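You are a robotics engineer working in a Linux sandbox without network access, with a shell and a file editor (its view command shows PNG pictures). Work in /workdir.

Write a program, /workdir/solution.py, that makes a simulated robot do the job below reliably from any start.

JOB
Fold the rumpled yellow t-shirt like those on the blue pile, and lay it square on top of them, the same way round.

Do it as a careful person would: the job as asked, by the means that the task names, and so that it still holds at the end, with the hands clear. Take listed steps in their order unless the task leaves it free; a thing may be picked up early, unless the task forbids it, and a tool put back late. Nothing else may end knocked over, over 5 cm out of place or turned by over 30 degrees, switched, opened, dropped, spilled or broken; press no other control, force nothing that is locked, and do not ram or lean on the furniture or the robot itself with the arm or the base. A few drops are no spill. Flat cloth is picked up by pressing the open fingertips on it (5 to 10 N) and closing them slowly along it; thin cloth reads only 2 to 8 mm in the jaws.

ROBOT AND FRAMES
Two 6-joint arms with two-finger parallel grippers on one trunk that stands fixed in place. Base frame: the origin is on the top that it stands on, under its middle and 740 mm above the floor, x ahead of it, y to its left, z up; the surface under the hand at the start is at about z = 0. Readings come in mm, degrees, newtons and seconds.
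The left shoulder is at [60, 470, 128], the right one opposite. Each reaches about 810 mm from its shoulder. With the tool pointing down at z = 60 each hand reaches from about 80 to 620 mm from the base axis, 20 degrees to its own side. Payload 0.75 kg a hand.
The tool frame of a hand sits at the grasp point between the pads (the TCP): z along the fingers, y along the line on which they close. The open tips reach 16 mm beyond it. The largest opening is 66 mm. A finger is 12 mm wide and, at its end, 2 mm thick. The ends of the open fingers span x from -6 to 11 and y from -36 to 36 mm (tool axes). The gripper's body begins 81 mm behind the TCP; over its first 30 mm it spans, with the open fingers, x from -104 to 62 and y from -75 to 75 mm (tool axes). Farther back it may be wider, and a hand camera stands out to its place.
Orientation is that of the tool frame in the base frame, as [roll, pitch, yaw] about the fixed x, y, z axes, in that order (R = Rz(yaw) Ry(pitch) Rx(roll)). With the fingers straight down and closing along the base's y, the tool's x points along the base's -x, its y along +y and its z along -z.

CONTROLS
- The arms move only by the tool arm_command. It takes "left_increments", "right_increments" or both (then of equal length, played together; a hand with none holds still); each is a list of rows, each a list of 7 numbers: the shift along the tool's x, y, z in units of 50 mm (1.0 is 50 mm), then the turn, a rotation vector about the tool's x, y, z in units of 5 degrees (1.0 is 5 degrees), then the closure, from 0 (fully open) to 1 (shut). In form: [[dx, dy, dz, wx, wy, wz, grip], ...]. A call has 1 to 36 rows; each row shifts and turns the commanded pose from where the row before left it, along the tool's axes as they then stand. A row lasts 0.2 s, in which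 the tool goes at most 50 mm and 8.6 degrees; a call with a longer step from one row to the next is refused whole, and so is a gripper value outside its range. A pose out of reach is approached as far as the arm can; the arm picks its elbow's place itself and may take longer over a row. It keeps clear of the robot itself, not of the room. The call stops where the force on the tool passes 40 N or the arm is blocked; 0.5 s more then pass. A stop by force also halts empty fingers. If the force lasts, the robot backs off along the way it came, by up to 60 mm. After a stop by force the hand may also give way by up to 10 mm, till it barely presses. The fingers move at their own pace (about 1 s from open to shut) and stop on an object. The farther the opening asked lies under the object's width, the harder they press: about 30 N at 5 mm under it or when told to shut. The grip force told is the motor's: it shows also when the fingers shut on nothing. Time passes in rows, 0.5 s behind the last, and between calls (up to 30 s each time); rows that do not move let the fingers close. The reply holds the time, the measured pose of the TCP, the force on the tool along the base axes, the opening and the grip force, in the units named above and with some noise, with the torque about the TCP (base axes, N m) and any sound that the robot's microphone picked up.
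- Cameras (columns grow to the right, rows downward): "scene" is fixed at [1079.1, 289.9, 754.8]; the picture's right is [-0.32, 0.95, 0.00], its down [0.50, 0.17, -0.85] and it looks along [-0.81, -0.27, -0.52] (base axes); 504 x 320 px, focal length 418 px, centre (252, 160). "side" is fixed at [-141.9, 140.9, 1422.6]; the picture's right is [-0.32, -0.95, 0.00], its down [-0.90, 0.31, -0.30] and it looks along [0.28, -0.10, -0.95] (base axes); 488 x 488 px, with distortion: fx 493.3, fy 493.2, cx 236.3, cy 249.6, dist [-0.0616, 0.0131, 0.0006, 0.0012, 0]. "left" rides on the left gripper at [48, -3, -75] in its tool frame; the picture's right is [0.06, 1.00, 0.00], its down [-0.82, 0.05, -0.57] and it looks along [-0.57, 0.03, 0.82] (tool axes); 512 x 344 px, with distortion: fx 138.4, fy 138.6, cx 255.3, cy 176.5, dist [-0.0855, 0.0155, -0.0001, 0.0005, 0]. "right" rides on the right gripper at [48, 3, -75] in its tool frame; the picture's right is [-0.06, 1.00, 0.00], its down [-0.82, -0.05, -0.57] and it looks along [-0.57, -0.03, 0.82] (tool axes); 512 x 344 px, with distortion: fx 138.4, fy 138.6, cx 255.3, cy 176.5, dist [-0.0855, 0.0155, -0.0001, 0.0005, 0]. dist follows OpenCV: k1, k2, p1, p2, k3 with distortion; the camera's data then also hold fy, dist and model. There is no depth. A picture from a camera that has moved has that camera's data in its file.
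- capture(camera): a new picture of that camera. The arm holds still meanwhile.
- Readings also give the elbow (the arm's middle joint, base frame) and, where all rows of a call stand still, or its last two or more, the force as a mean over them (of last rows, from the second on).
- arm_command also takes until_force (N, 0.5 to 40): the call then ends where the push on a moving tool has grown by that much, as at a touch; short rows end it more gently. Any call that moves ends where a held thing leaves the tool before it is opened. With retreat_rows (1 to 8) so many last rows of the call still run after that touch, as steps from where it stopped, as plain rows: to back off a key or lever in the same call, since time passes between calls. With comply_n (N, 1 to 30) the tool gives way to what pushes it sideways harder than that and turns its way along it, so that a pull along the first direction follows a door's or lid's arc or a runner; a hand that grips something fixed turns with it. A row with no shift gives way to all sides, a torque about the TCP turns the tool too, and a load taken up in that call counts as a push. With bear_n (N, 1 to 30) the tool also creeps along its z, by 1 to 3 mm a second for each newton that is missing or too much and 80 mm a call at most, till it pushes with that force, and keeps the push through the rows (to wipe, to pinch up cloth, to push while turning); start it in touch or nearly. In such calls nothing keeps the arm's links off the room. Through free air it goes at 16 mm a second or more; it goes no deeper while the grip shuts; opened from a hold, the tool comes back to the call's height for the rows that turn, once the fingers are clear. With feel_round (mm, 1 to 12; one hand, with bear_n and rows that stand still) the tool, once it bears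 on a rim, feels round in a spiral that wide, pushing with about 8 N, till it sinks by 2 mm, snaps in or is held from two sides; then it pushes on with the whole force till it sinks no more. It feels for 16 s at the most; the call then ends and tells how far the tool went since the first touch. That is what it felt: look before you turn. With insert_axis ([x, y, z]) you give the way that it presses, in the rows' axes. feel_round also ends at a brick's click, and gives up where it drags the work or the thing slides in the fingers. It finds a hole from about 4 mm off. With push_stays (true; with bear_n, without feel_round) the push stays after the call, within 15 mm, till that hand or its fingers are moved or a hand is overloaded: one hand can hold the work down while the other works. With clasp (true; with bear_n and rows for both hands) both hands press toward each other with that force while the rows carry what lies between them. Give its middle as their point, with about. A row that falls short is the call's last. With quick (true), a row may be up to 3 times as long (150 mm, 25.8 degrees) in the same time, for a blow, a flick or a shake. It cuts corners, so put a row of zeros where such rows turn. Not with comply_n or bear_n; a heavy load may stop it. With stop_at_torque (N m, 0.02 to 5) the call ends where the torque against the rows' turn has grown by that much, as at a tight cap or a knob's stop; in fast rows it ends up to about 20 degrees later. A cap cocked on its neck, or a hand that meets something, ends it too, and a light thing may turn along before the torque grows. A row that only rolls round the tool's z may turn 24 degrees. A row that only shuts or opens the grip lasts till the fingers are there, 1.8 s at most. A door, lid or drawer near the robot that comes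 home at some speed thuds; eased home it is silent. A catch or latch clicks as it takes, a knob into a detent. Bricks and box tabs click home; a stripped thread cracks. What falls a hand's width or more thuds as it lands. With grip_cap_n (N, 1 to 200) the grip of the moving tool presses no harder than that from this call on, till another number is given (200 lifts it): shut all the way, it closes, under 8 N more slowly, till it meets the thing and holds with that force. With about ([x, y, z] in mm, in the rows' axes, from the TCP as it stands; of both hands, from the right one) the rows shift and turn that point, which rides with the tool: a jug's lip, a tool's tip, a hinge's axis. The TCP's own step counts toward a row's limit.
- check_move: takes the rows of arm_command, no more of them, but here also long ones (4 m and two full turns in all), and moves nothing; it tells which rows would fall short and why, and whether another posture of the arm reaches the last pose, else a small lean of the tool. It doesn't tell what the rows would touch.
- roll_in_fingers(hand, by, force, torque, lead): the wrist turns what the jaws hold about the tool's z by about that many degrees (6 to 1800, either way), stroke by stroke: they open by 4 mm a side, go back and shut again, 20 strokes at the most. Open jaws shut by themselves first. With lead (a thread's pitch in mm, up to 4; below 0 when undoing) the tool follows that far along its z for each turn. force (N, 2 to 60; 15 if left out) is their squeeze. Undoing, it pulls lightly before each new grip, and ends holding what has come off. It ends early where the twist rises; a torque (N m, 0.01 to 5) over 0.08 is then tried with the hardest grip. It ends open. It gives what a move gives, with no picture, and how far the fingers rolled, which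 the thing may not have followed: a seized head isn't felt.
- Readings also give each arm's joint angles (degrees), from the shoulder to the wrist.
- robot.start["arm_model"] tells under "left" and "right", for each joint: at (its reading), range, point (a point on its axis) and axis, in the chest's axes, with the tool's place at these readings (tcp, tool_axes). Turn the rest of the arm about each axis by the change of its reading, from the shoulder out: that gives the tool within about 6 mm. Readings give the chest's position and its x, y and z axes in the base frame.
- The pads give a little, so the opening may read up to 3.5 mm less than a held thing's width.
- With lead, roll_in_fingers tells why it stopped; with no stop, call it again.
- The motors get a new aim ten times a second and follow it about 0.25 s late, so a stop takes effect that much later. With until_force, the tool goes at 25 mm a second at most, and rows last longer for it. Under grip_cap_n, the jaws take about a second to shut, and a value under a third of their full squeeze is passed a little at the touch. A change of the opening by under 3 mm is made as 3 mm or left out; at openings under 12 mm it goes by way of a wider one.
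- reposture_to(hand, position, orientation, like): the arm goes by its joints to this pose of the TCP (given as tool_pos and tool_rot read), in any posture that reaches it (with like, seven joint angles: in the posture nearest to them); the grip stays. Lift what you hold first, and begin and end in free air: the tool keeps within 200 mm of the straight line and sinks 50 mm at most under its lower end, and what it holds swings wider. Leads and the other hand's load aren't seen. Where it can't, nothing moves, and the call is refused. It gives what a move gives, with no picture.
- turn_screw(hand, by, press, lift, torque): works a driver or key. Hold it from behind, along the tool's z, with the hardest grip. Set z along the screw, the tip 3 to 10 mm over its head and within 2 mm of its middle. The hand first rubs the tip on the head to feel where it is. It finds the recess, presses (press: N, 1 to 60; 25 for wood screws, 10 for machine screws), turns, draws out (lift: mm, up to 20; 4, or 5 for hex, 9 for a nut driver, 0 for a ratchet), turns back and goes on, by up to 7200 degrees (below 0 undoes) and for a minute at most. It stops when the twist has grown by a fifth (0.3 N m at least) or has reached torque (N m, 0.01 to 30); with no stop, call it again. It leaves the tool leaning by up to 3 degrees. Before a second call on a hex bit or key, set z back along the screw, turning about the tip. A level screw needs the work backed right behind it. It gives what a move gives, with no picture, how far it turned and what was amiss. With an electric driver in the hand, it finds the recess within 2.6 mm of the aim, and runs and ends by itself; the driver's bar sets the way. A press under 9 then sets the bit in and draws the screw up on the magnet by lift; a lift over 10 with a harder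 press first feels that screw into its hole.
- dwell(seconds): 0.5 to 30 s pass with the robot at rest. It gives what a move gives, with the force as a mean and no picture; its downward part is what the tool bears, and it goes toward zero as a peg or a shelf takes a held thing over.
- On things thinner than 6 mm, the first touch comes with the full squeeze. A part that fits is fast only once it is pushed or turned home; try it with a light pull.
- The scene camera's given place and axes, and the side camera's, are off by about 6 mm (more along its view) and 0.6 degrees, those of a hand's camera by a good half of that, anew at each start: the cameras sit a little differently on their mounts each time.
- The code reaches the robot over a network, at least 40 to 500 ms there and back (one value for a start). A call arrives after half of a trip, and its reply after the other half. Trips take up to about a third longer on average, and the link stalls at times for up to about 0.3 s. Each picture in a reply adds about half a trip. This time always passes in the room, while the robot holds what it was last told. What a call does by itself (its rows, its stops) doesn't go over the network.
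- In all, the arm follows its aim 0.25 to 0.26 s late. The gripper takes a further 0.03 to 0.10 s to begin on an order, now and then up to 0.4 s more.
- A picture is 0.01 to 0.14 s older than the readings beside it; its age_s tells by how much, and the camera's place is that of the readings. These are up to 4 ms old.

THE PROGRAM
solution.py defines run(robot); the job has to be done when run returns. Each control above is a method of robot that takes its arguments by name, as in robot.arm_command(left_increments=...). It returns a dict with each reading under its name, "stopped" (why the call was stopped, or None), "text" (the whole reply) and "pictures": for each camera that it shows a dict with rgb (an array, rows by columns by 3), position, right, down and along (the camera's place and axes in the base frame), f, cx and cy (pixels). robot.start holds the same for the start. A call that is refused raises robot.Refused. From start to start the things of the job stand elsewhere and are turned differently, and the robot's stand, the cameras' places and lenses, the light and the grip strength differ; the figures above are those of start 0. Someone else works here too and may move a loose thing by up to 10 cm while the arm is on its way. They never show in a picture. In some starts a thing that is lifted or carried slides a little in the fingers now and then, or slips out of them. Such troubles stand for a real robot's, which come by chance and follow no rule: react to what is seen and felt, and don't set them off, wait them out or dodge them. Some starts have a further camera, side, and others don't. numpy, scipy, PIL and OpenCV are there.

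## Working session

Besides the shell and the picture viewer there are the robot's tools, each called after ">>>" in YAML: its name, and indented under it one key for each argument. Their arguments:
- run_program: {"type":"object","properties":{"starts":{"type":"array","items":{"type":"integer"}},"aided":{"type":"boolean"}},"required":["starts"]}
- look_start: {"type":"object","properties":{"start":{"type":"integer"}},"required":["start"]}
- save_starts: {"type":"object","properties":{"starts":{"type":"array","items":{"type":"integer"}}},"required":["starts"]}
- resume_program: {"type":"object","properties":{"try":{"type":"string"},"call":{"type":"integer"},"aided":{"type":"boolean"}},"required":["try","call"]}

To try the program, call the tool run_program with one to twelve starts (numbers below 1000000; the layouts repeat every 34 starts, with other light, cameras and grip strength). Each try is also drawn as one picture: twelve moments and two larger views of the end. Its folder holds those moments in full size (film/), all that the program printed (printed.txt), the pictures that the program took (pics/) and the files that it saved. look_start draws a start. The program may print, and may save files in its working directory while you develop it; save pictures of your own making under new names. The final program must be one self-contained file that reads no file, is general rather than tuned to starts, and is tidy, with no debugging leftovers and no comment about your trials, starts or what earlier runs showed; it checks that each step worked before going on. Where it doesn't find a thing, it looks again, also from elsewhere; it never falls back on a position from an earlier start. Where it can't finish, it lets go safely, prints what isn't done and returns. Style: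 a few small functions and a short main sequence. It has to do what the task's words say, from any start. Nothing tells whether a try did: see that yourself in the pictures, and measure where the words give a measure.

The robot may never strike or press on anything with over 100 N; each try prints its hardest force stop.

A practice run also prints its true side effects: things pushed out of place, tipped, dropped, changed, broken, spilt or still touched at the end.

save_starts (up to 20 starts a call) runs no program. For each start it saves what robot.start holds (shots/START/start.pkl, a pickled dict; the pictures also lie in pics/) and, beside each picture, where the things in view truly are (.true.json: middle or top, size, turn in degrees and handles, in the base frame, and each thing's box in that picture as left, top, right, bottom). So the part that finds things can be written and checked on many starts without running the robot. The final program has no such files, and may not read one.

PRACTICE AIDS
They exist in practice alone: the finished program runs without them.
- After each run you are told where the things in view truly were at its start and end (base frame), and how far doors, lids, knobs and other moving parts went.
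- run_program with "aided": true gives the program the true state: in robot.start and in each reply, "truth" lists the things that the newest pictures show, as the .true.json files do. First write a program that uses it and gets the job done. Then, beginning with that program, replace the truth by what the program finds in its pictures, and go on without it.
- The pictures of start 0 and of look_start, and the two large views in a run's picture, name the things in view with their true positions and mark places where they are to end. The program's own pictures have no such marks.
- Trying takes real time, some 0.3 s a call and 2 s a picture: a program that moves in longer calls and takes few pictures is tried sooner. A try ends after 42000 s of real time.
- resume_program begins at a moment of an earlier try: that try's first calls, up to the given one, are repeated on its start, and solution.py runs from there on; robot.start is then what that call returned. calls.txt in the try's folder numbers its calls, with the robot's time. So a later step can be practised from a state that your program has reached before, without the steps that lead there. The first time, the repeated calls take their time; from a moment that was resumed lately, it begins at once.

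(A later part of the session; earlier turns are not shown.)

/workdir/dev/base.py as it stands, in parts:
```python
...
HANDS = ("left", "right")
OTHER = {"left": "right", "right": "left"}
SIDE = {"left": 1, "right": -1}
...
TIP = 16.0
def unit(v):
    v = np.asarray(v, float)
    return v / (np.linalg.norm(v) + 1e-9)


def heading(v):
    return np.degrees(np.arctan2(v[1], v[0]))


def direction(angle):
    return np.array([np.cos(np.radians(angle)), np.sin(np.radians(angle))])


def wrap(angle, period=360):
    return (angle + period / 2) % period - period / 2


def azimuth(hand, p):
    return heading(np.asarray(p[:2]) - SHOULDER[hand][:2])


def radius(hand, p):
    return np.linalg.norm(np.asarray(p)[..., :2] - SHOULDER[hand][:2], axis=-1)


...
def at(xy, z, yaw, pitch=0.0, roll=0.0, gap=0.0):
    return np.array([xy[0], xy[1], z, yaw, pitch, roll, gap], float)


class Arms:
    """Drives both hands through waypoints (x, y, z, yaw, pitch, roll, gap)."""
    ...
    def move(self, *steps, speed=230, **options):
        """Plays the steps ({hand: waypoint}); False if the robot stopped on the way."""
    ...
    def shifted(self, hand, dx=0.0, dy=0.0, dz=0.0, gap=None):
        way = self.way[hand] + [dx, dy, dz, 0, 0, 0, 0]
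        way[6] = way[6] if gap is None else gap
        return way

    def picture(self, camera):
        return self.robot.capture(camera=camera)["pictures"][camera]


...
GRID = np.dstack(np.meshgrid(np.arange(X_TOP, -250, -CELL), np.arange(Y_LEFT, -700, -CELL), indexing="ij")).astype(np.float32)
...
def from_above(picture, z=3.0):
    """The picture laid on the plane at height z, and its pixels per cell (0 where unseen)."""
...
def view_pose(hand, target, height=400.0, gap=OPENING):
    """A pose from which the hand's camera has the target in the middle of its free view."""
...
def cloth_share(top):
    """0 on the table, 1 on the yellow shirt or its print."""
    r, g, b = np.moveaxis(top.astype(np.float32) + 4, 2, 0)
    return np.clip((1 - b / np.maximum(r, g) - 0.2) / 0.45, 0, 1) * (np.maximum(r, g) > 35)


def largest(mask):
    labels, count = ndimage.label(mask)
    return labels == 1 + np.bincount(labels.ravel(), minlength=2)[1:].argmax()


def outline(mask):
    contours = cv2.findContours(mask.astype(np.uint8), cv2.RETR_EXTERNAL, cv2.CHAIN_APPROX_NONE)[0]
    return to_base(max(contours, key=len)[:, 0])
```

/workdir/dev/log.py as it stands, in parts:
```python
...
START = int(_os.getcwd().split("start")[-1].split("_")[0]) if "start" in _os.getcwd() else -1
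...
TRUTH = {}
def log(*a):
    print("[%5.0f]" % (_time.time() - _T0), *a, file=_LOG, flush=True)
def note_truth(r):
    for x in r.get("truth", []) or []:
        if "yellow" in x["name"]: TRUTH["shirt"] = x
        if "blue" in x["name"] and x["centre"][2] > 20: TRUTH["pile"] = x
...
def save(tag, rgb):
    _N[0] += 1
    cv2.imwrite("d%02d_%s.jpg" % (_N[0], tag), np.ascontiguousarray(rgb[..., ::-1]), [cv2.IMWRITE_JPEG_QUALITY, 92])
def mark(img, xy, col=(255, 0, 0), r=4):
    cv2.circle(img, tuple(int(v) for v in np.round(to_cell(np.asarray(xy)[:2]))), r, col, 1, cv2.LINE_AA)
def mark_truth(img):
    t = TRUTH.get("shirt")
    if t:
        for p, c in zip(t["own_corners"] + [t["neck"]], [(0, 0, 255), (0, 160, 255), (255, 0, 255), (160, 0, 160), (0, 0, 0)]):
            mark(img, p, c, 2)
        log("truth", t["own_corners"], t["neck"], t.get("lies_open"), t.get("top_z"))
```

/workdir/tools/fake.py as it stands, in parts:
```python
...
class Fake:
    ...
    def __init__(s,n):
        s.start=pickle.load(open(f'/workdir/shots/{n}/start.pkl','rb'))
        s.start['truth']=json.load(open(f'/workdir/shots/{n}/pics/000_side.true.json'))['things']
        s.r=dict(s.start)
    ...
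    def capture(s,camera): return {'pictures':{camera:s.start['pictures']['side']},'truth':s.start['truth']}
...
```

```bash
cd /workdir
grep -h "truth" runs/006*/log.txt | python3 -c "
import sys,ast,re,numpy as np
D=[]
for l in sys.stdin:
    m=re.search(r'truth (\[\[.*\]\]) (\[.*?\])',l);c=np.array(ast.literal_eval(m[1]));n=np.array(ast.literal_eval(m[2]))
    f=lambda a,b:np.linalg.norm(a-b)
    D.append([f(c[0],c[1]),f(c[1],c[2]),f(c[0],c[3]),f(c[2],c[3]),f(c[0],c[2]),f(c[1],c[3]),f(c[0],n),f(c[1],n),f(c[2],n),f(c[3],n)])
print(np.sort(D,0)[-4:].round())"
cat > dev/exp3.py <<'E'

def look(arms, hands, tag):
    best = None
    for h in hands:
        r = arms.robot.capture(camera=h); note_truth(r)
        top, w = from_above(r["pictures"][h])
        w = w * ndimage.binary_erosion(top.max(2) > 60, iterations=3) + 1e-6 * (w > 0)
        if best is None: best, weight = top, w
        else:
            best = np.where((w > weight)[..., None], top, best); weight = np.maximum(w, weight)
    m = cloth_share(best) > 0.5
    m &= (np.hypot(GRID[..., 0] - 250, GRID[..., 1]) < 400)
    m = ndimage.binary_opening(m, iterations=2)
    m = ndimage.binary_fill_holes(largest(ndimage.binary_closing(m, iterations=3)))
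    img = np.ascontiguousarray(best).copy(); mark_truth(img)
    return m, img

def side(arms, tag, z=3.):
    r = arms.robot.capture(camera="side"); note_truth(r)
    img = from_above(r["pictures"]["side"], z)[0].copy(); mark_truth(img); save(tag, img)
    return img

def inset(mask, p, depth=22):
    pts = GRID[mask]
    near = pts[np.linalg.norm(pts - p, axis=1) < 50]
    return p + unit(near.mean(0) - p) * depth

def pinch(arms, goals, gap=50, press=5):
    W = {}
    for h, (p, yaw) in goals.items():
        az = azimuth(h, p)
        yaw = az if yaw is None or radius(h, p) > 590 else az + wrap(yaw - az, 180)
        W[h] = lambda z, g, p=p, yaw=yaw: at(p, z, yaw, gap=g)
    for k in range(2):
        arms.move({h: W[h](110 if k == 0 else 60, gap) for h in W}, {h: W[h](35, gap) for h in W}, {**{h: W[h](16, gap) for h in W}, "speed": 60})
        arms.move({**{h: W[h](16, gap) for h in W}, "rows": 2}, {**{h: W[h](16, 0) for h in W}, "rows": 2}, bear_n=press)
        log("pinched", {h: arms.gap(h) for h in goals})
        W = {h: W[h] for h in W if arms.gap(h) < 1}
        if not W: return True
    return False

def release(arms, hands, gap=40):
    arms.move({h: arms.shifted(h, gap=gap) for h in hands}, {h: arms.shifted(h, dz=40, gap=gap) for h in hands}, {h: arms.shifted(h, dz=130, gap=gap) for h in hands})

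def corners():
    c = np.array(TRUTH["shirt"]["own_corners"]); return [(c[1], c[2]), (c[0], c[3])]

def assign(p, q):
    def cost(l, r): return max(radius("left", l), radius("right", r)) + 0.3 * (radius("left", l) + radius("right", r))
    return cost(p, q) < cost(q, p)

SA, SV, HA, HV = 112., 238., -212., 150.
HALF = 91.

def side_lay(arms, H, S, xl, y0, fold, gap):
    H, S = H[:2], S[:2]
    hh, sh = ("left", "right") if assign(H, S) else ("right", "left")
    P = {hh: H, sh: S}
    line = heading(P["left"] - P["right"])
    if not pinch(arms, {h: (P[h], line) for h in HANDS}, gap): return None
    a = np.array([0., SIDE[sh]]); v = np.array([-1., 0]); c = np.array([xl + HALF, y0])
    F = {sh: c + a * SA + v * SV, hh: c + a * HA + v * HV}
    e = unit(F["left"] - F["right"]); m = np.array([-e[1], e[0]])
    turn = wrap(heading(e) - line)
    yaw = {h: arms.way[h][3] + turn for h in HANDS}
    mid = (F["left"] + F["right"]) / 2
    def P_(s, z, k=1.): return {h: at(mid + (F[h] - mid) * k - m * s, z, yaw[h]) for h in HANDS}
    ok = arms.move({h: arms.shifted(h, dz=100) for h in HANDS}, P_(280, 540, 0.97), P_(480, 520), {"rows": 2})
    arms.picture("scene")
    steps = [P_(500, 450), P_(150, 165)]
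    if not fold: steps += [P_(0, 28)]
    else:
        R = {sh: SV - HALF, hh: HV - HALF}
        for ang in (0, 35, 65, 90):
            k = 1 - 0.12 * np.sin(np.radians(2 * ang))
            steps.append({h: at(F[h] - v * R[h] * (1 + k * np.sin(np.radians(ang))), TIP + max(16, R[h] * k * np.cos(np.radians(ang))), yaw[h]) for h in HANDS})
    arms.move(*steps, speed=200)
    arms.picture("scene")
    release(arms, HANDS)
    return a

def run(robot):
    try: main(robot)
    except Exception: log(_tb.format_exc()); print("crash")

def main(robot):
    arms = Arms(robot); note_truth(robot.start)
    pile = np.array(TRUTH["pile"]["centre"][:2]); pyaw = TRUTH["pile"]["yaw"]
    var = START // 34
    gap = (50, 34)[var % 2]
    home = {h: view_pose(h, [280., 0]) for h in HANDS}
    away = {h: at((230, SIDE[h] * 400), 300, -SIDE[h] * 40, gap=40) for h in HANDS}
    arms.move(home)
    m, img = look(arms, HANDS, "heap"); c = GRID[m].mean(0)
    a = "left" if c[1] > 0 else "right"; b = OTHER[a]
    yaw = azimuth(a, c)
    arms.move({a: at(c, 130, yaw, gap=66)}); m, img = look(arms, [a], "heap"); c = np.array(TRUTH["shirt"]["centre"][:2])
    arms.move({a: at(c, 130, yaw, gap=66)}, {a: at(c, 45, yaw, gap=66)}, {a: at(c, 45, yaw, gap=0)})
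    for H, low in ((520, 170), (660, 330)):
        s = SIDE[a]
        top = np.array([240, -s * (30 if H < 600 else 0)]); end = top + [0, s * (H - low) * 0.95]
        yaw = -s * 60
        arms.move({a: arms.shifted(a, dz=150)}, {a: at(top, H, yaw), b: view_pose(b, [240, 0], 300)}, {"rows": 2}, {a: at(end, low, yaw), "speed": 180})
        m, img = look(arms, [b], "tail")
        pts = GRID[m]; e = pts[(pts[:, 1] * -s).argmax()]; g = inset(m, e)
        arms.move({b: view_pose(b, g, 140)})
        m, img = look(arms, [b], "tail")
        pts = GRID[m]; e = pts[(pts[:, 1] * -s).argmax()]; g = inset(m, e); mark(img, g); save("tail", img)
        if not pinch(arms, {b: (g, None)}): return
        if H < 600:
            arms.move({a: arms.shifted(a, gap=66)}, {a: arms.shifted(a, dy=s * 40, dz=100, gap=66), b: arms.shifted(b, dz=60)})
            a, b = b, a
    y0 = -125 if pile[0] < 300 else (25 if pile[1] > 0 else 0)
    def both(x, z, half, y=y0 / 2):
        return {h: at((x, y + SIDE[h] * half), z, -SIDE[h] * 70) for h in HANDS}
    arms.move({b: arms.shifted(b, dz=100)}, both(400, 420, 220), both(480, 380, 250), both(170, 60, 250))
    release(arms, HANDS); arms.move(home)
    m, img = look(arms, HANDS, "diag"); save("diag", img); side(arms, "diagS")
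    edge = outline(m)
    def hidden(p): return np.linalg.norm(edge - p[:2], axis=1).min()
    H, S = min(corners(), key=lambda k: hidden(k[0]) + hidden(k[1]) - 0.2 * np.linalg.norm(k[0] - k[1]))
    ax = side_lay(arms, H, S, 200 if y0 > -100 else 230, y0, False, gap)
    if ax is None: return
    arms.move(home); m, img = look(arms, HANDS, "flat"); save("flat", img)
    arms.move(away); side(arms, "flatS")
    t = img.astype(float)
    up = ((t[..., 0] > 1.7 * t[..., 1]) & m).sum() > 60
    log("face up", up)
    H, S = sorted(corners(), key=lambda k: k[0][0] + k[1][0])[int(up)]
    xl = 140
    ax = side_lay(arms, H, S, xl, y0, True, gap)
    if ax is None: return
    arms.move(home); m, img = look(arms, HANDS, "f1"); save("f1", img); arms.move(away); side(arms, "f1S")
    H, S = sorted(corners(), key=lambda k: k[0][0] + k[1][0])[1]
    H, S = H[:2], S[:2]
    hh, sh = ("left", "right") if H[1] > S[1] else ("right", "left")
    P = {hh: H, sh: S}
    d = heading(S - H); d += -np.degrees(np.arctan2(SV - HV, SA - HA)) * (1 if sh == "right" else -1)
    a = direction(d); v = np.array([-a[1], a[0]]); v *= np.sign(v[0])
    log("axis", d)
    if not pinch(arms, {h: (P[h], d) for h in HANDS}, gap): return
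    R = {sh: SV - HALF, hh: HV - HALF}
    steps = []
    for ang in (-65, -35, 0, 35, 65, 90):
        k = 1 - 0.12 * abs(np.sin(np.radians(2 * ang)))
        steps.append({h: at(P[h] - v * R[h] * (1 + k * np.sin(np.radians(ang))), TIP + max(18, R[h] * k * np.cos(np.radians(ang))), arms.way[h][3]) for h in HANDS})
    arms.move(*steps, speed=170); arms.picture("scene"); release(arms, HANDS)
    arms.move(home); m, img = look(arms, HANDS, "f2"); save("f2", img); arms.move(away); side(arms, "f2S")
    hem = H - v * HV - a * 8
    hv = (var // 2) % 2
    p = hem + a * (8 if hv == 0 else 16)
    if not pinch(arms, {hh: (p, d + 90 if hv == 0 else d)}, 44 if hv == 0 else 66): return
    yaw = arms.way[hh][3]
    L = 205
    line = hem + a * 217; line = line - a * max(0, (min(100, 70 if y0 < -100 and hh == "left" else 100) - SIDE[hh] * line[1]))
    arms.move({hh: at((p + line) / 2, 150, yaw)}, {hh: at(line, L + TIP, yaw)}, {hh: at(line + a * L * 0.6, L * 0.65 + TIP, yaw)}, {hh: at(line + a * L * 0.95, 45, yaw)}, speed=170)
    arms.picture("scene"); release(arms, [hh])
    arms.move({h: view_pose(h, line + a * 100, 300) for h in HANDS}); m, img = look(arms, HANDS, "f3"); save("f3", img); arms.move(away); side(arms, "f3S")
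    pts = GRID[m]; ua, uv = pts @ a, pts @ v
    p = a * (np.percentile(ua, 0.5) + 14) + v * (np.percentile(uv, 3) + np.percentile(uv, 97)) / 2
    h = "left" if pile[1] > 0 else "right"
    cdir = direction(pyaw + 90)
    turn = wrap(heading(cdir) - heading(-a))
    if not pinch(arms, {h: (p, d + 90)}, 56): return
    yaw = arms.way[h][3]
    turn = min((turn - 360, turn, turn + 360), key=lambda t: abs(yaw + t - azimuth(h, pile)))
    log("turn", turn, yaw + turn - azimuth(h, pile))
    arms.move({h: at(p + a * 80, 150, yaw)}, {h: at(p + a * 100, 330, yaw)}, {h: at(pile + cdir * 110, 320, yaw + turn)}, {"rows": 2})
    arms.picture("scene")
    arms.move({h: at(pile + cdir * 115, 255, yaw + turn)}, {h: at(pile - cdir * 90, 75, yaw + turn)}, speed=130)
    arms.picture("scene"); release(arms, [h])
    arms.move({h: view_pose(h, pile, 300)})
    r = arms.robot.capture(camera=h); note_truth(r); img = from_above(r["pictures"][h], 50.)[0].copy(); mark_truth(img); save("end", img)
    arms.move({h: at((200, SIDE[h] * 200), 350, -SIDE[h] * 60, gap=40)}); side(arms, "endS", 50.)
    log(TRUTH["shirt"])
E
cat dev/base.py dev/log.py dev/exp3.py > solution.py; sed -i "s/open(f'\/workdir\/shots\/{n}/open(f'\/workdir\/shots\/{n%34}/g" tools/fake.py; for s in 6 42 12; do python3 tools/fake.py $s 700; done
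```

```text
[[307. 308. 324. 469. 459. 479. 259. 378. 257. 256.]
 [319. 318. 331. 469. 464. 481. 266. 383. 257. 258.]
 [323. 352. 341. 470. 472. 491. 280. 397. 258. 261.]
 [326. 374. 344. 471. 476. 491. 295. 418. 260. 263.]]
[    2] truth [[152.0, -166.0, 2.0], [241.0, -189.0, 2.0], [281.0, -178.0, 1.0], [108.0, -116.0, 1.0]] [272.0, -49.0, 2.0] 0.2 73.0
[    2] t=143.8 | r [200, -200, 350] e[0, 0, 0] w40.0 F[0, 0, 0]  ['']
[    2] truth [[152.0, -166.0, 2.0], [241.0, -189.0, 2.0], [281.0, -178.0, 1.0], [108.0, -116.0, 1.0]] [272.0, -49.0, 2.0] 0.2 73.0
[    2] {'name': 'yellow t-shirt', 'centre': [201.0, -123.0, 28.0], 'corners': [[305.0, -50.0, 7.0], [120.0, -66.0, 38.0], [87.0, -158.0, 13.0], [287.0, -195.0, 11.0]], 'top_z': 73.0, 'own_corners': [[152.0, -166.0, 2.0], [241.0, -189.0, 2.0], [281.0, -178.0, 1.0], [108.0, -116.0, 1.0]], 'lies_open': 0.2, 'neck': [272.0, -49.0, 2.0], 'box': [290, 216, 378, 306]}

w66.0 F[0, 0, 0]  ['']
[    2] truth [[262.0, -27.0, 2.0], [311.0, 50.0, 2.0], [313.0, 91.0, 1.0], [200.0, -53.0, 1.0]] [188.0, 123.0, 2.0] 0.2 73.0
[    2] t=143.3 | l [200, 200, 350] e[0, 0, 0] w40.0 F[0, 0, 0]  ['']
[    2] truth [[262.0, -27.0, 2.0], [311.0, 50.0, 2.0], [313.0, 91.0, 1.0], [200.0, -53.0, 1.0]] [188.0, 123.0, 2.0] 0.2 73.0
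[    2] {'name': 'yellow t-shirt', 'centre': [236.0, 33.0, 28.0], 'corners': [[199.0, 154.0, 7.0], [156.0, -27.0, 38.0], [234.0, -87.0, 13.0], [331.0, 91.0, 11.0]], 'top_z': 73.0, 'own_corners': [[262.0, -27.0, 2.0], [311.0, 50.0, 2.0], [313.0, 91.0, 1.0], [200.0, -53.0, 1.0]], 'lies_open': 0.2, 'neck': [188.0, 123.0, 2.0], 'box': [225, 287, 311, 359]}

crash
ws": 2})
  File "/workdir/solution.py", line 121, in move
    hands, rows = self.track(steps, speed, 7.5 * quick)
                  ~~~~~~~~~~^^^^^^^^^^^^^^^^^^^^^^^^^^^
  File "/workdir/solution.py", line 102, in track
    now = {h: self.place(h, way[h] + share * (goal[h] - way[h])) for h in hands}
              ~~~~~~~~~~^^^^^^^^^^^^^^^^^^^^^^^^^^^^^^^^^^^^^^^^
  File "/workdir/solution.py", line 116, in place
    return way[:3].copy(), attitude(hand, way)
                           ~~~~~~~~^^^^^^^^^^^
  File "/workdir/solution.py", line 61, in attitude
    raise ValueError("out of reach: %s %s" % (hand, np.round(pose)))
ValueError: out of reach: left [523. -34. 522. -63.   0.   0.   0.]
```

```bash
cd /workdir; ls; cat dev/base.py; cat dev/log.py
```

```text
dev
pics
runs
shots
solution.py
start0
tools
view
import cv2
import numpy as np
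from scipy import ndimage
from scipy.spatial.transform import Rotation

cv2.setNumThreads(1)
HANDS = ("left", "right")
OTHER = {"left": "right", "right": "left"}
SIDE = {"left": 1, "right": -1}
SHOULDER = {h: np.array([60.0, 470.0 * SIDE[h], 128.0]) for h in HANDS}
UPPER_ARM, FOREARM, HAND = 306.0, 300.0, 200.0
DOWN = Rotation.from_euler("y", 180, degrees=True)
OPENING = 66.0
TIP = 16.0


def unit(v):
    v = np.asarray(v, float)
    return v / (np.linalg.norm(v) + 1e-9)


def heading(v):
    return np.degrees(np.arctan2(v[1], v[0]))


def direction(angle):
    return np.array([np.cos(np.radians(angle)), np.sin(np.radians(angle))])


def wrap(angle, period=360):
    return (angle + period / 2) % period - period / 2


def azimuth(hand, p):
    return heading(np.asarray(p[:2]) - SHOULDER[hand][:2])


def radius(hand, p):
    return np.linalg.norm(np.asarray(p)[..., :2] - SHOULDER[hand][:2], axis=-1)


def reachable(hand, p, axis):
    """Whether the TCP gets to p with the fingers along axis (one or many)."""
    wrist = p - HAND * axis - SHOULDER[hand]
    span = np.linalg.norm(wrist, axis=-1)
    flat = np.linalg.norm(wrist[..., :2], axis=-1)
    bend = np.arccos(np.clip((span ** 2 + FOREARM ** 2 - UPPER_ARM ** 2) / (2 * span * FOREARM), -1, 1))
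    rise = np.arctan2(wrist[..., 2], flat) - bend
    outward = (axis[..., :2] * wrist[..., :2]).sum(-1) / flat
    fold = np.degrees(np.arccos(np.clip(np.cos(rise) * outward + np.sin(rise) * axis[..., 2], -1, 1)))
    return (span < 588) & (fold < 116)


def attitude(hand, pose):
    """Tool orientation for pose = (x, y, z, yaw, pitch, roll), leaning outward as far as reach needs."""
    turn = Rotation.from_euler("ZYX", [pose[3], -pose[4], pose[5]], degrees=True) * DOWN
    hinge = np.append(direction(azimuth(hand, pose) - 90), 0)
    leans = Rotation.from_rotvec(np.arange(0, 125, 0.5)[:, None] * hinge, degrees=True)
    good = reachable(hand, np.asarray(pose[:3]), leans.apply(turn.apply([0, 0, 1])))
    if not good.any():
        raise ValueError("out of reach: %s %s" % (hand, np.round(pose)))
    return leans[int(good.argmax())] * turn


def at(xy, z, yaw, pitch=0.0, roll=0.0, gap=0.0):
    return np.array([xy[0], xy[1], z, yaw, pitch, roll, gap], float)


class Arms:
    """Drives both hands through waypoints (x, y, z, yaw, pitch, roll, gap)."""

    def __init__(self, robot):
        self.robot, self.reading = robot, robot.start
        self.aim, self.way = {}, {}
        for hand in HANDS:
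            self.resync(hand)

    def measured(self, hand):
        return (np.array(self.reading[hand + "_tool_pos"], float),
                Rotation.from_euler("xyz", self.reading[hand + "_tool_rot"], degrees=True))

    def gap(self, hand):
        return self.reading[hand + "_gripper_width"]

    def resync(self, hand):
        p, turn = self.aim[hand] = self.measured(hand)
        yaw, pitch, roll = (turn * DOWN.inv()).as_euler("ZYX", degrees=True)
        gap = self.way[hand][6] if hand in self.way else (self.gap(hand) if self.gap(hand) > 14 else 0)
        self.way[hand] = at(p, p[2], yaw, -pitch, roll, gap)

    def track(self, steps, speed, spin):
        """Rows of poses for the hands that move, as long as the robot allows."""
        hands = [h for h in HANDS if any(h in s for s in steps)]
        way, last, rows = dict(self.way), dict(self.aim), []
        for step in steps:
            goal = {h: np.asarray(step.get(h, way[h]), float) for h in hands}
            pace = step.get("speed", speed) * 0.2
            size = max(max(np.linalg.norm((goal[h] - way[h])[:3]), 5 * np.abs(goal[h] - way[h])[3:6].max()) for h in hands)
            shares = np.linspace(0, 1, int(size / 25) + 2)
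            cost, before = [0.0], last
            for share in shares[1:]:
                now = {h: self.place(h, way[h] + share * (goal[h] - way[h])) for h in hands}
                cost.append(cost[-1] + 1e-6 + max(max(np.linalg.norm(now[h][0] - before[h][0]) / pace,
                            np.degrees((before[h][1].inv() * now[h][1]).magnitude()) / spin) for h in hands))
                before = now
            count = max(int(np.ceil(cost[-1])), step.get("rows", 1))
            for share in np.interp(np.arange(1, count + 1) / count * cost[-1], cost, shares):
                between = {h: way[h] + share * (goal[h] - way[h]) for h in hands}
                last = {h: self.place(h, between[h]) for h in hands}
                rows.append((between, last))
            way.update(goal)
        return hands, rows

    @staticmethod
    def place(hand, way):
        return way[:3].copy(), attitude(hand, way)

    def move(self, *steps, speed=230, **options):
        """Plays the steps ({hand: waypoint}); False if the robot stopped on the way."""
        quick = 3 if options.get("quick") else 1
        hands, rows = self.track(steps, speed, 7.5 * quick)
        increments = {h: [] for h in hands}
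        aim = dict(self.aim)
        for way, poses in rows:
            spins = {h: (aim[h][1].inv() * poses[h][1]).as_rotvec(degrees=True) for h in hands}
            shifts = {h: poses[h][0] - aim[h][0] for h in hands}
            parts = int(max(max(np.linalg.norm(spins[h]) / 8.5, np.linalg.norm(shifts[h]) / 49.5) for h in hands) / quick) + 1
            for h in hands:
                for k in range(parts):
                    frame = aim[h][1] * Rotation.from_rotvec(spins[h] * k / parts, degrees=True)
                    row = np.r_[frame.inv().apply(shifts[h]) / 50 / parts, spins[h] / 5 / parts,
                                np.clip(1 - way[h][6] / OPENING, 0, 1)]
                    increments[h].append(row.tolist())
            aim.update(poses)
        for first in range(0, len(increments[hands[0]]), 36):
            chunk = {h + "_increments": increments[h][first:first + 36] for h in hands}
            self.reading = self.robot.arm_command(**chunk, **options)
            log_reading(self.reading, aim, hands)
            if self.reading["stopped"]:
                for h in hands:
                    self.way[h][6] = OPENING * (1 - chunk[h + "_increments"][0][6])
                    self.resync(h)
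                return False
        self.aim = aim
        self.way.update(rows[-1][0])
        for h in hands:
            if np.linalg.norm(self.measured(h)[0] - aim[h][0]) > 30:
                self.resync(h)
        return True

    def shifted(self, hand, dx=0.0, dy=0.0, dz=0.0, gap=None):
        way = self.way[hand] + [dx, dy, dz, 0, 0, 0, 0]
        way[6] = way[6] if gap is None else gap
        return way

    def picture(self, camera):
        return self.robot.capture(camera=camera)["pictures"][camera]


CELL = 2.0
X_TOP, Y_LEFT = 800.0, 700.0
GRID = np.dstack(np.meshgrid(np.arange(X_TOP, -250, -CELL), np.arange(Y_LEFT, -700, -CELL), indexing="ij")).astype(np.float32)


def to_cell(xy):
    xy = np.asarray(xy, float)
    return np.stack([(Y_LEFT - xy[..., 1]) / CELL, (X_TOP - xy[..., 0]) / CELL], -1)


def to_base(cell):
    cell = np.asarray(cell, float)
    return np.stack([X_TOP - cell[..., 1] * CELL, Y_LEFT - cell[..., 0] * CELL], -1)


def project(picture, points):
    """Pixels of base-frame points; far outside the picture for those that it can't show."""
    rays = (points - np.float32(picture["position"])) @ np.float32([picture["right"], picture["down"], picture["along"]]).T
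    depth = np.maximum(rays[..., 2], 1e-3)
    x, y = np.clip(rays[..., 0] / depth, -9, 9), np.clip(rays[..., 1] / depth, -9, 9)
    k1, k2, p1, p2, k3 = np.float32(picture.get("dist", np.zeros(5)))
    r2 = x * x + y * y
    gain = np.where(r2 < 6, 1 + r2 * (k1 + r2 * (k2 + r2 * k3)), 9)
    u = picture["cx"] + picture["f"] * (x * gain + 2 * p1 * x * y + p2 * (r2 + 2 * x * x))
    v = picture["cy"] + picture.get("fy", picture["f"]) * (y * gain + 2 * p2 * x * y + p1 * (r2 + 2 * y * y))
    return u.astype(np.float32), v.astype(np.float32)


def from_above(picture, z=3.0):
    """The picture laid on the plane at height z, and its pixels per cell (0 where unseen)."""
    u, v = project(picture, np.dstack([GRID, np.full(GRID.shape[:2], z, np.float32)]))
    rgb = picture["rgb"]
    top = cv2.remap(np.ascontiguousarray(rgb), u, v, cv2.INTER_CUBIC)
    (ur, uc), (vr, vc) = np.gradient(u), np.gradient(v)
    inside = (u > 1) & (u < rgb.shape[1] - 2) & (v > 1) & (v < rgb.shape[0] - 2)
    return top, np.abs(ur * vc - uc * vr) * ndimage.binary_erosion(inside, iterations=2)


def view_pose(hand, target, height=400.0, gap=OPENING):
    """A pose from which the hand's camera has the target in the middle of its free view."""
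    yaw = azimuth(hand, target)
    for pitch in range(0, 60, 3):
        xy = np.asarray(target) - direction(yaw) * (height * np.tan(np.radians(pitch + 3)) - 42)
        axis = np.append(direction(yaw) * np.sin(np.radians(pitch)), -np.cos(np.radians(pitch)))
        if reachable(hand, np.append(xy, height), axis) and radius(hand, xy) < 330 + max(0, 400 - height):
            break
    return at(xy, height, yaw, pitch, gap=gap)


def cloth_share(top):
    """0 on the table, 1 on the yellow shirt or its print."""
    r, g, b = np.moveaxis(top.astype(np.float32) + 4, 2, 0)
    return np.clip((1 - b / np.maximum(r, g) - 0.2) / 0.45, 0, 1) * (np.maximum(r, g) > 35)


def largest(mask):
    labels, count = ndimage.label(mask)
    return labels == 1 + np.bincount(labels.ravel(), minlength=2)[1:].argmax()


def outline(mask):
    contours = cv2.findContours(mask.astype(np.uint8), cv2.RETR_EXTERNAL, cv2.CHAIN_APPROX_NONE)[0]
    return to_base(max(contours, key=len)[:, 0])

import os as _os, time as _time, json as _json, traceback as _tb
_T0 = _time.time()
_LOG = open("log.txt", "a")
START = int(_os.getcwd().split("start")[-1].split("_")[0]) if "start" in _os.getcwd() else -1
_N = [0]
TRUTH = {}
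def log(*a):
    print("[%5.0f]" % (_time.time() - _T0), *a, file=_LOG, flush=True)
def note_truth(r):
    for x in r.get("truth", []) or []:
        if "yellow" in x["name"]: TRUTH["shirt"] = x
        if "blue" in x["name"] and x["centre"][2] > 20: TRUTH["pile"] = x
def log_reading(r, aim, hands):
    note_truth(r)
    s = "t=%.1f" % r["t"]
    for h in hands:
        s += " | %s %s e%s w%.1f F%s" % (h[0], np.round(r[h + "_tool_pos"]).astype(int).tolist(), np.round(np.array(r[h + "_tool_pos"]) - aim[h][0]).astype(int).tolist(), r[h + "_gripper_width"], np.round(r[h + "_wrist_force"]).astype(int).tolist())
    extra = [l for l in r["text"].split("\n") if not l.startswith(("t:", "left_", "right_", "chest", "left joints", "right joints", "stops so"))]
    log(s, r["stopped"] or "", [e for e in extra if e != r["stopped"]] or "")
def save(tag, rgb):
    _N[0] += 1
    cv2.imwrite("d%02d_%s.jpg" % (_N[0], tag), np.ascontiguousarray(rgb[..., ::-1]), [cv2.IMWRITE_JPEG_QUALITY, 92])
def mark(img, xy, col=(255, 0, 0), r=4):
    cv2.circle(img, tuple(int(v) for v in np.round(to_cell(np.asarray(xy)[:2]))), r, col, 1, cv2.LINE_AA)
def mark_truth(img):
    t = TRUTH.get("shirt")
    if t:
        for p, c in zip(t["own_corners"] + [t["neck"]], [(0, 0, 255), (0, 160, 255), (255, 0, 255), (160, 0, 160), (0, 0, 0)]):
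            mark(img, p, c, 2)
        log("truth", t["own_corners"], t["neck"], t.get("lies_open"), t.get("top_z"))
```

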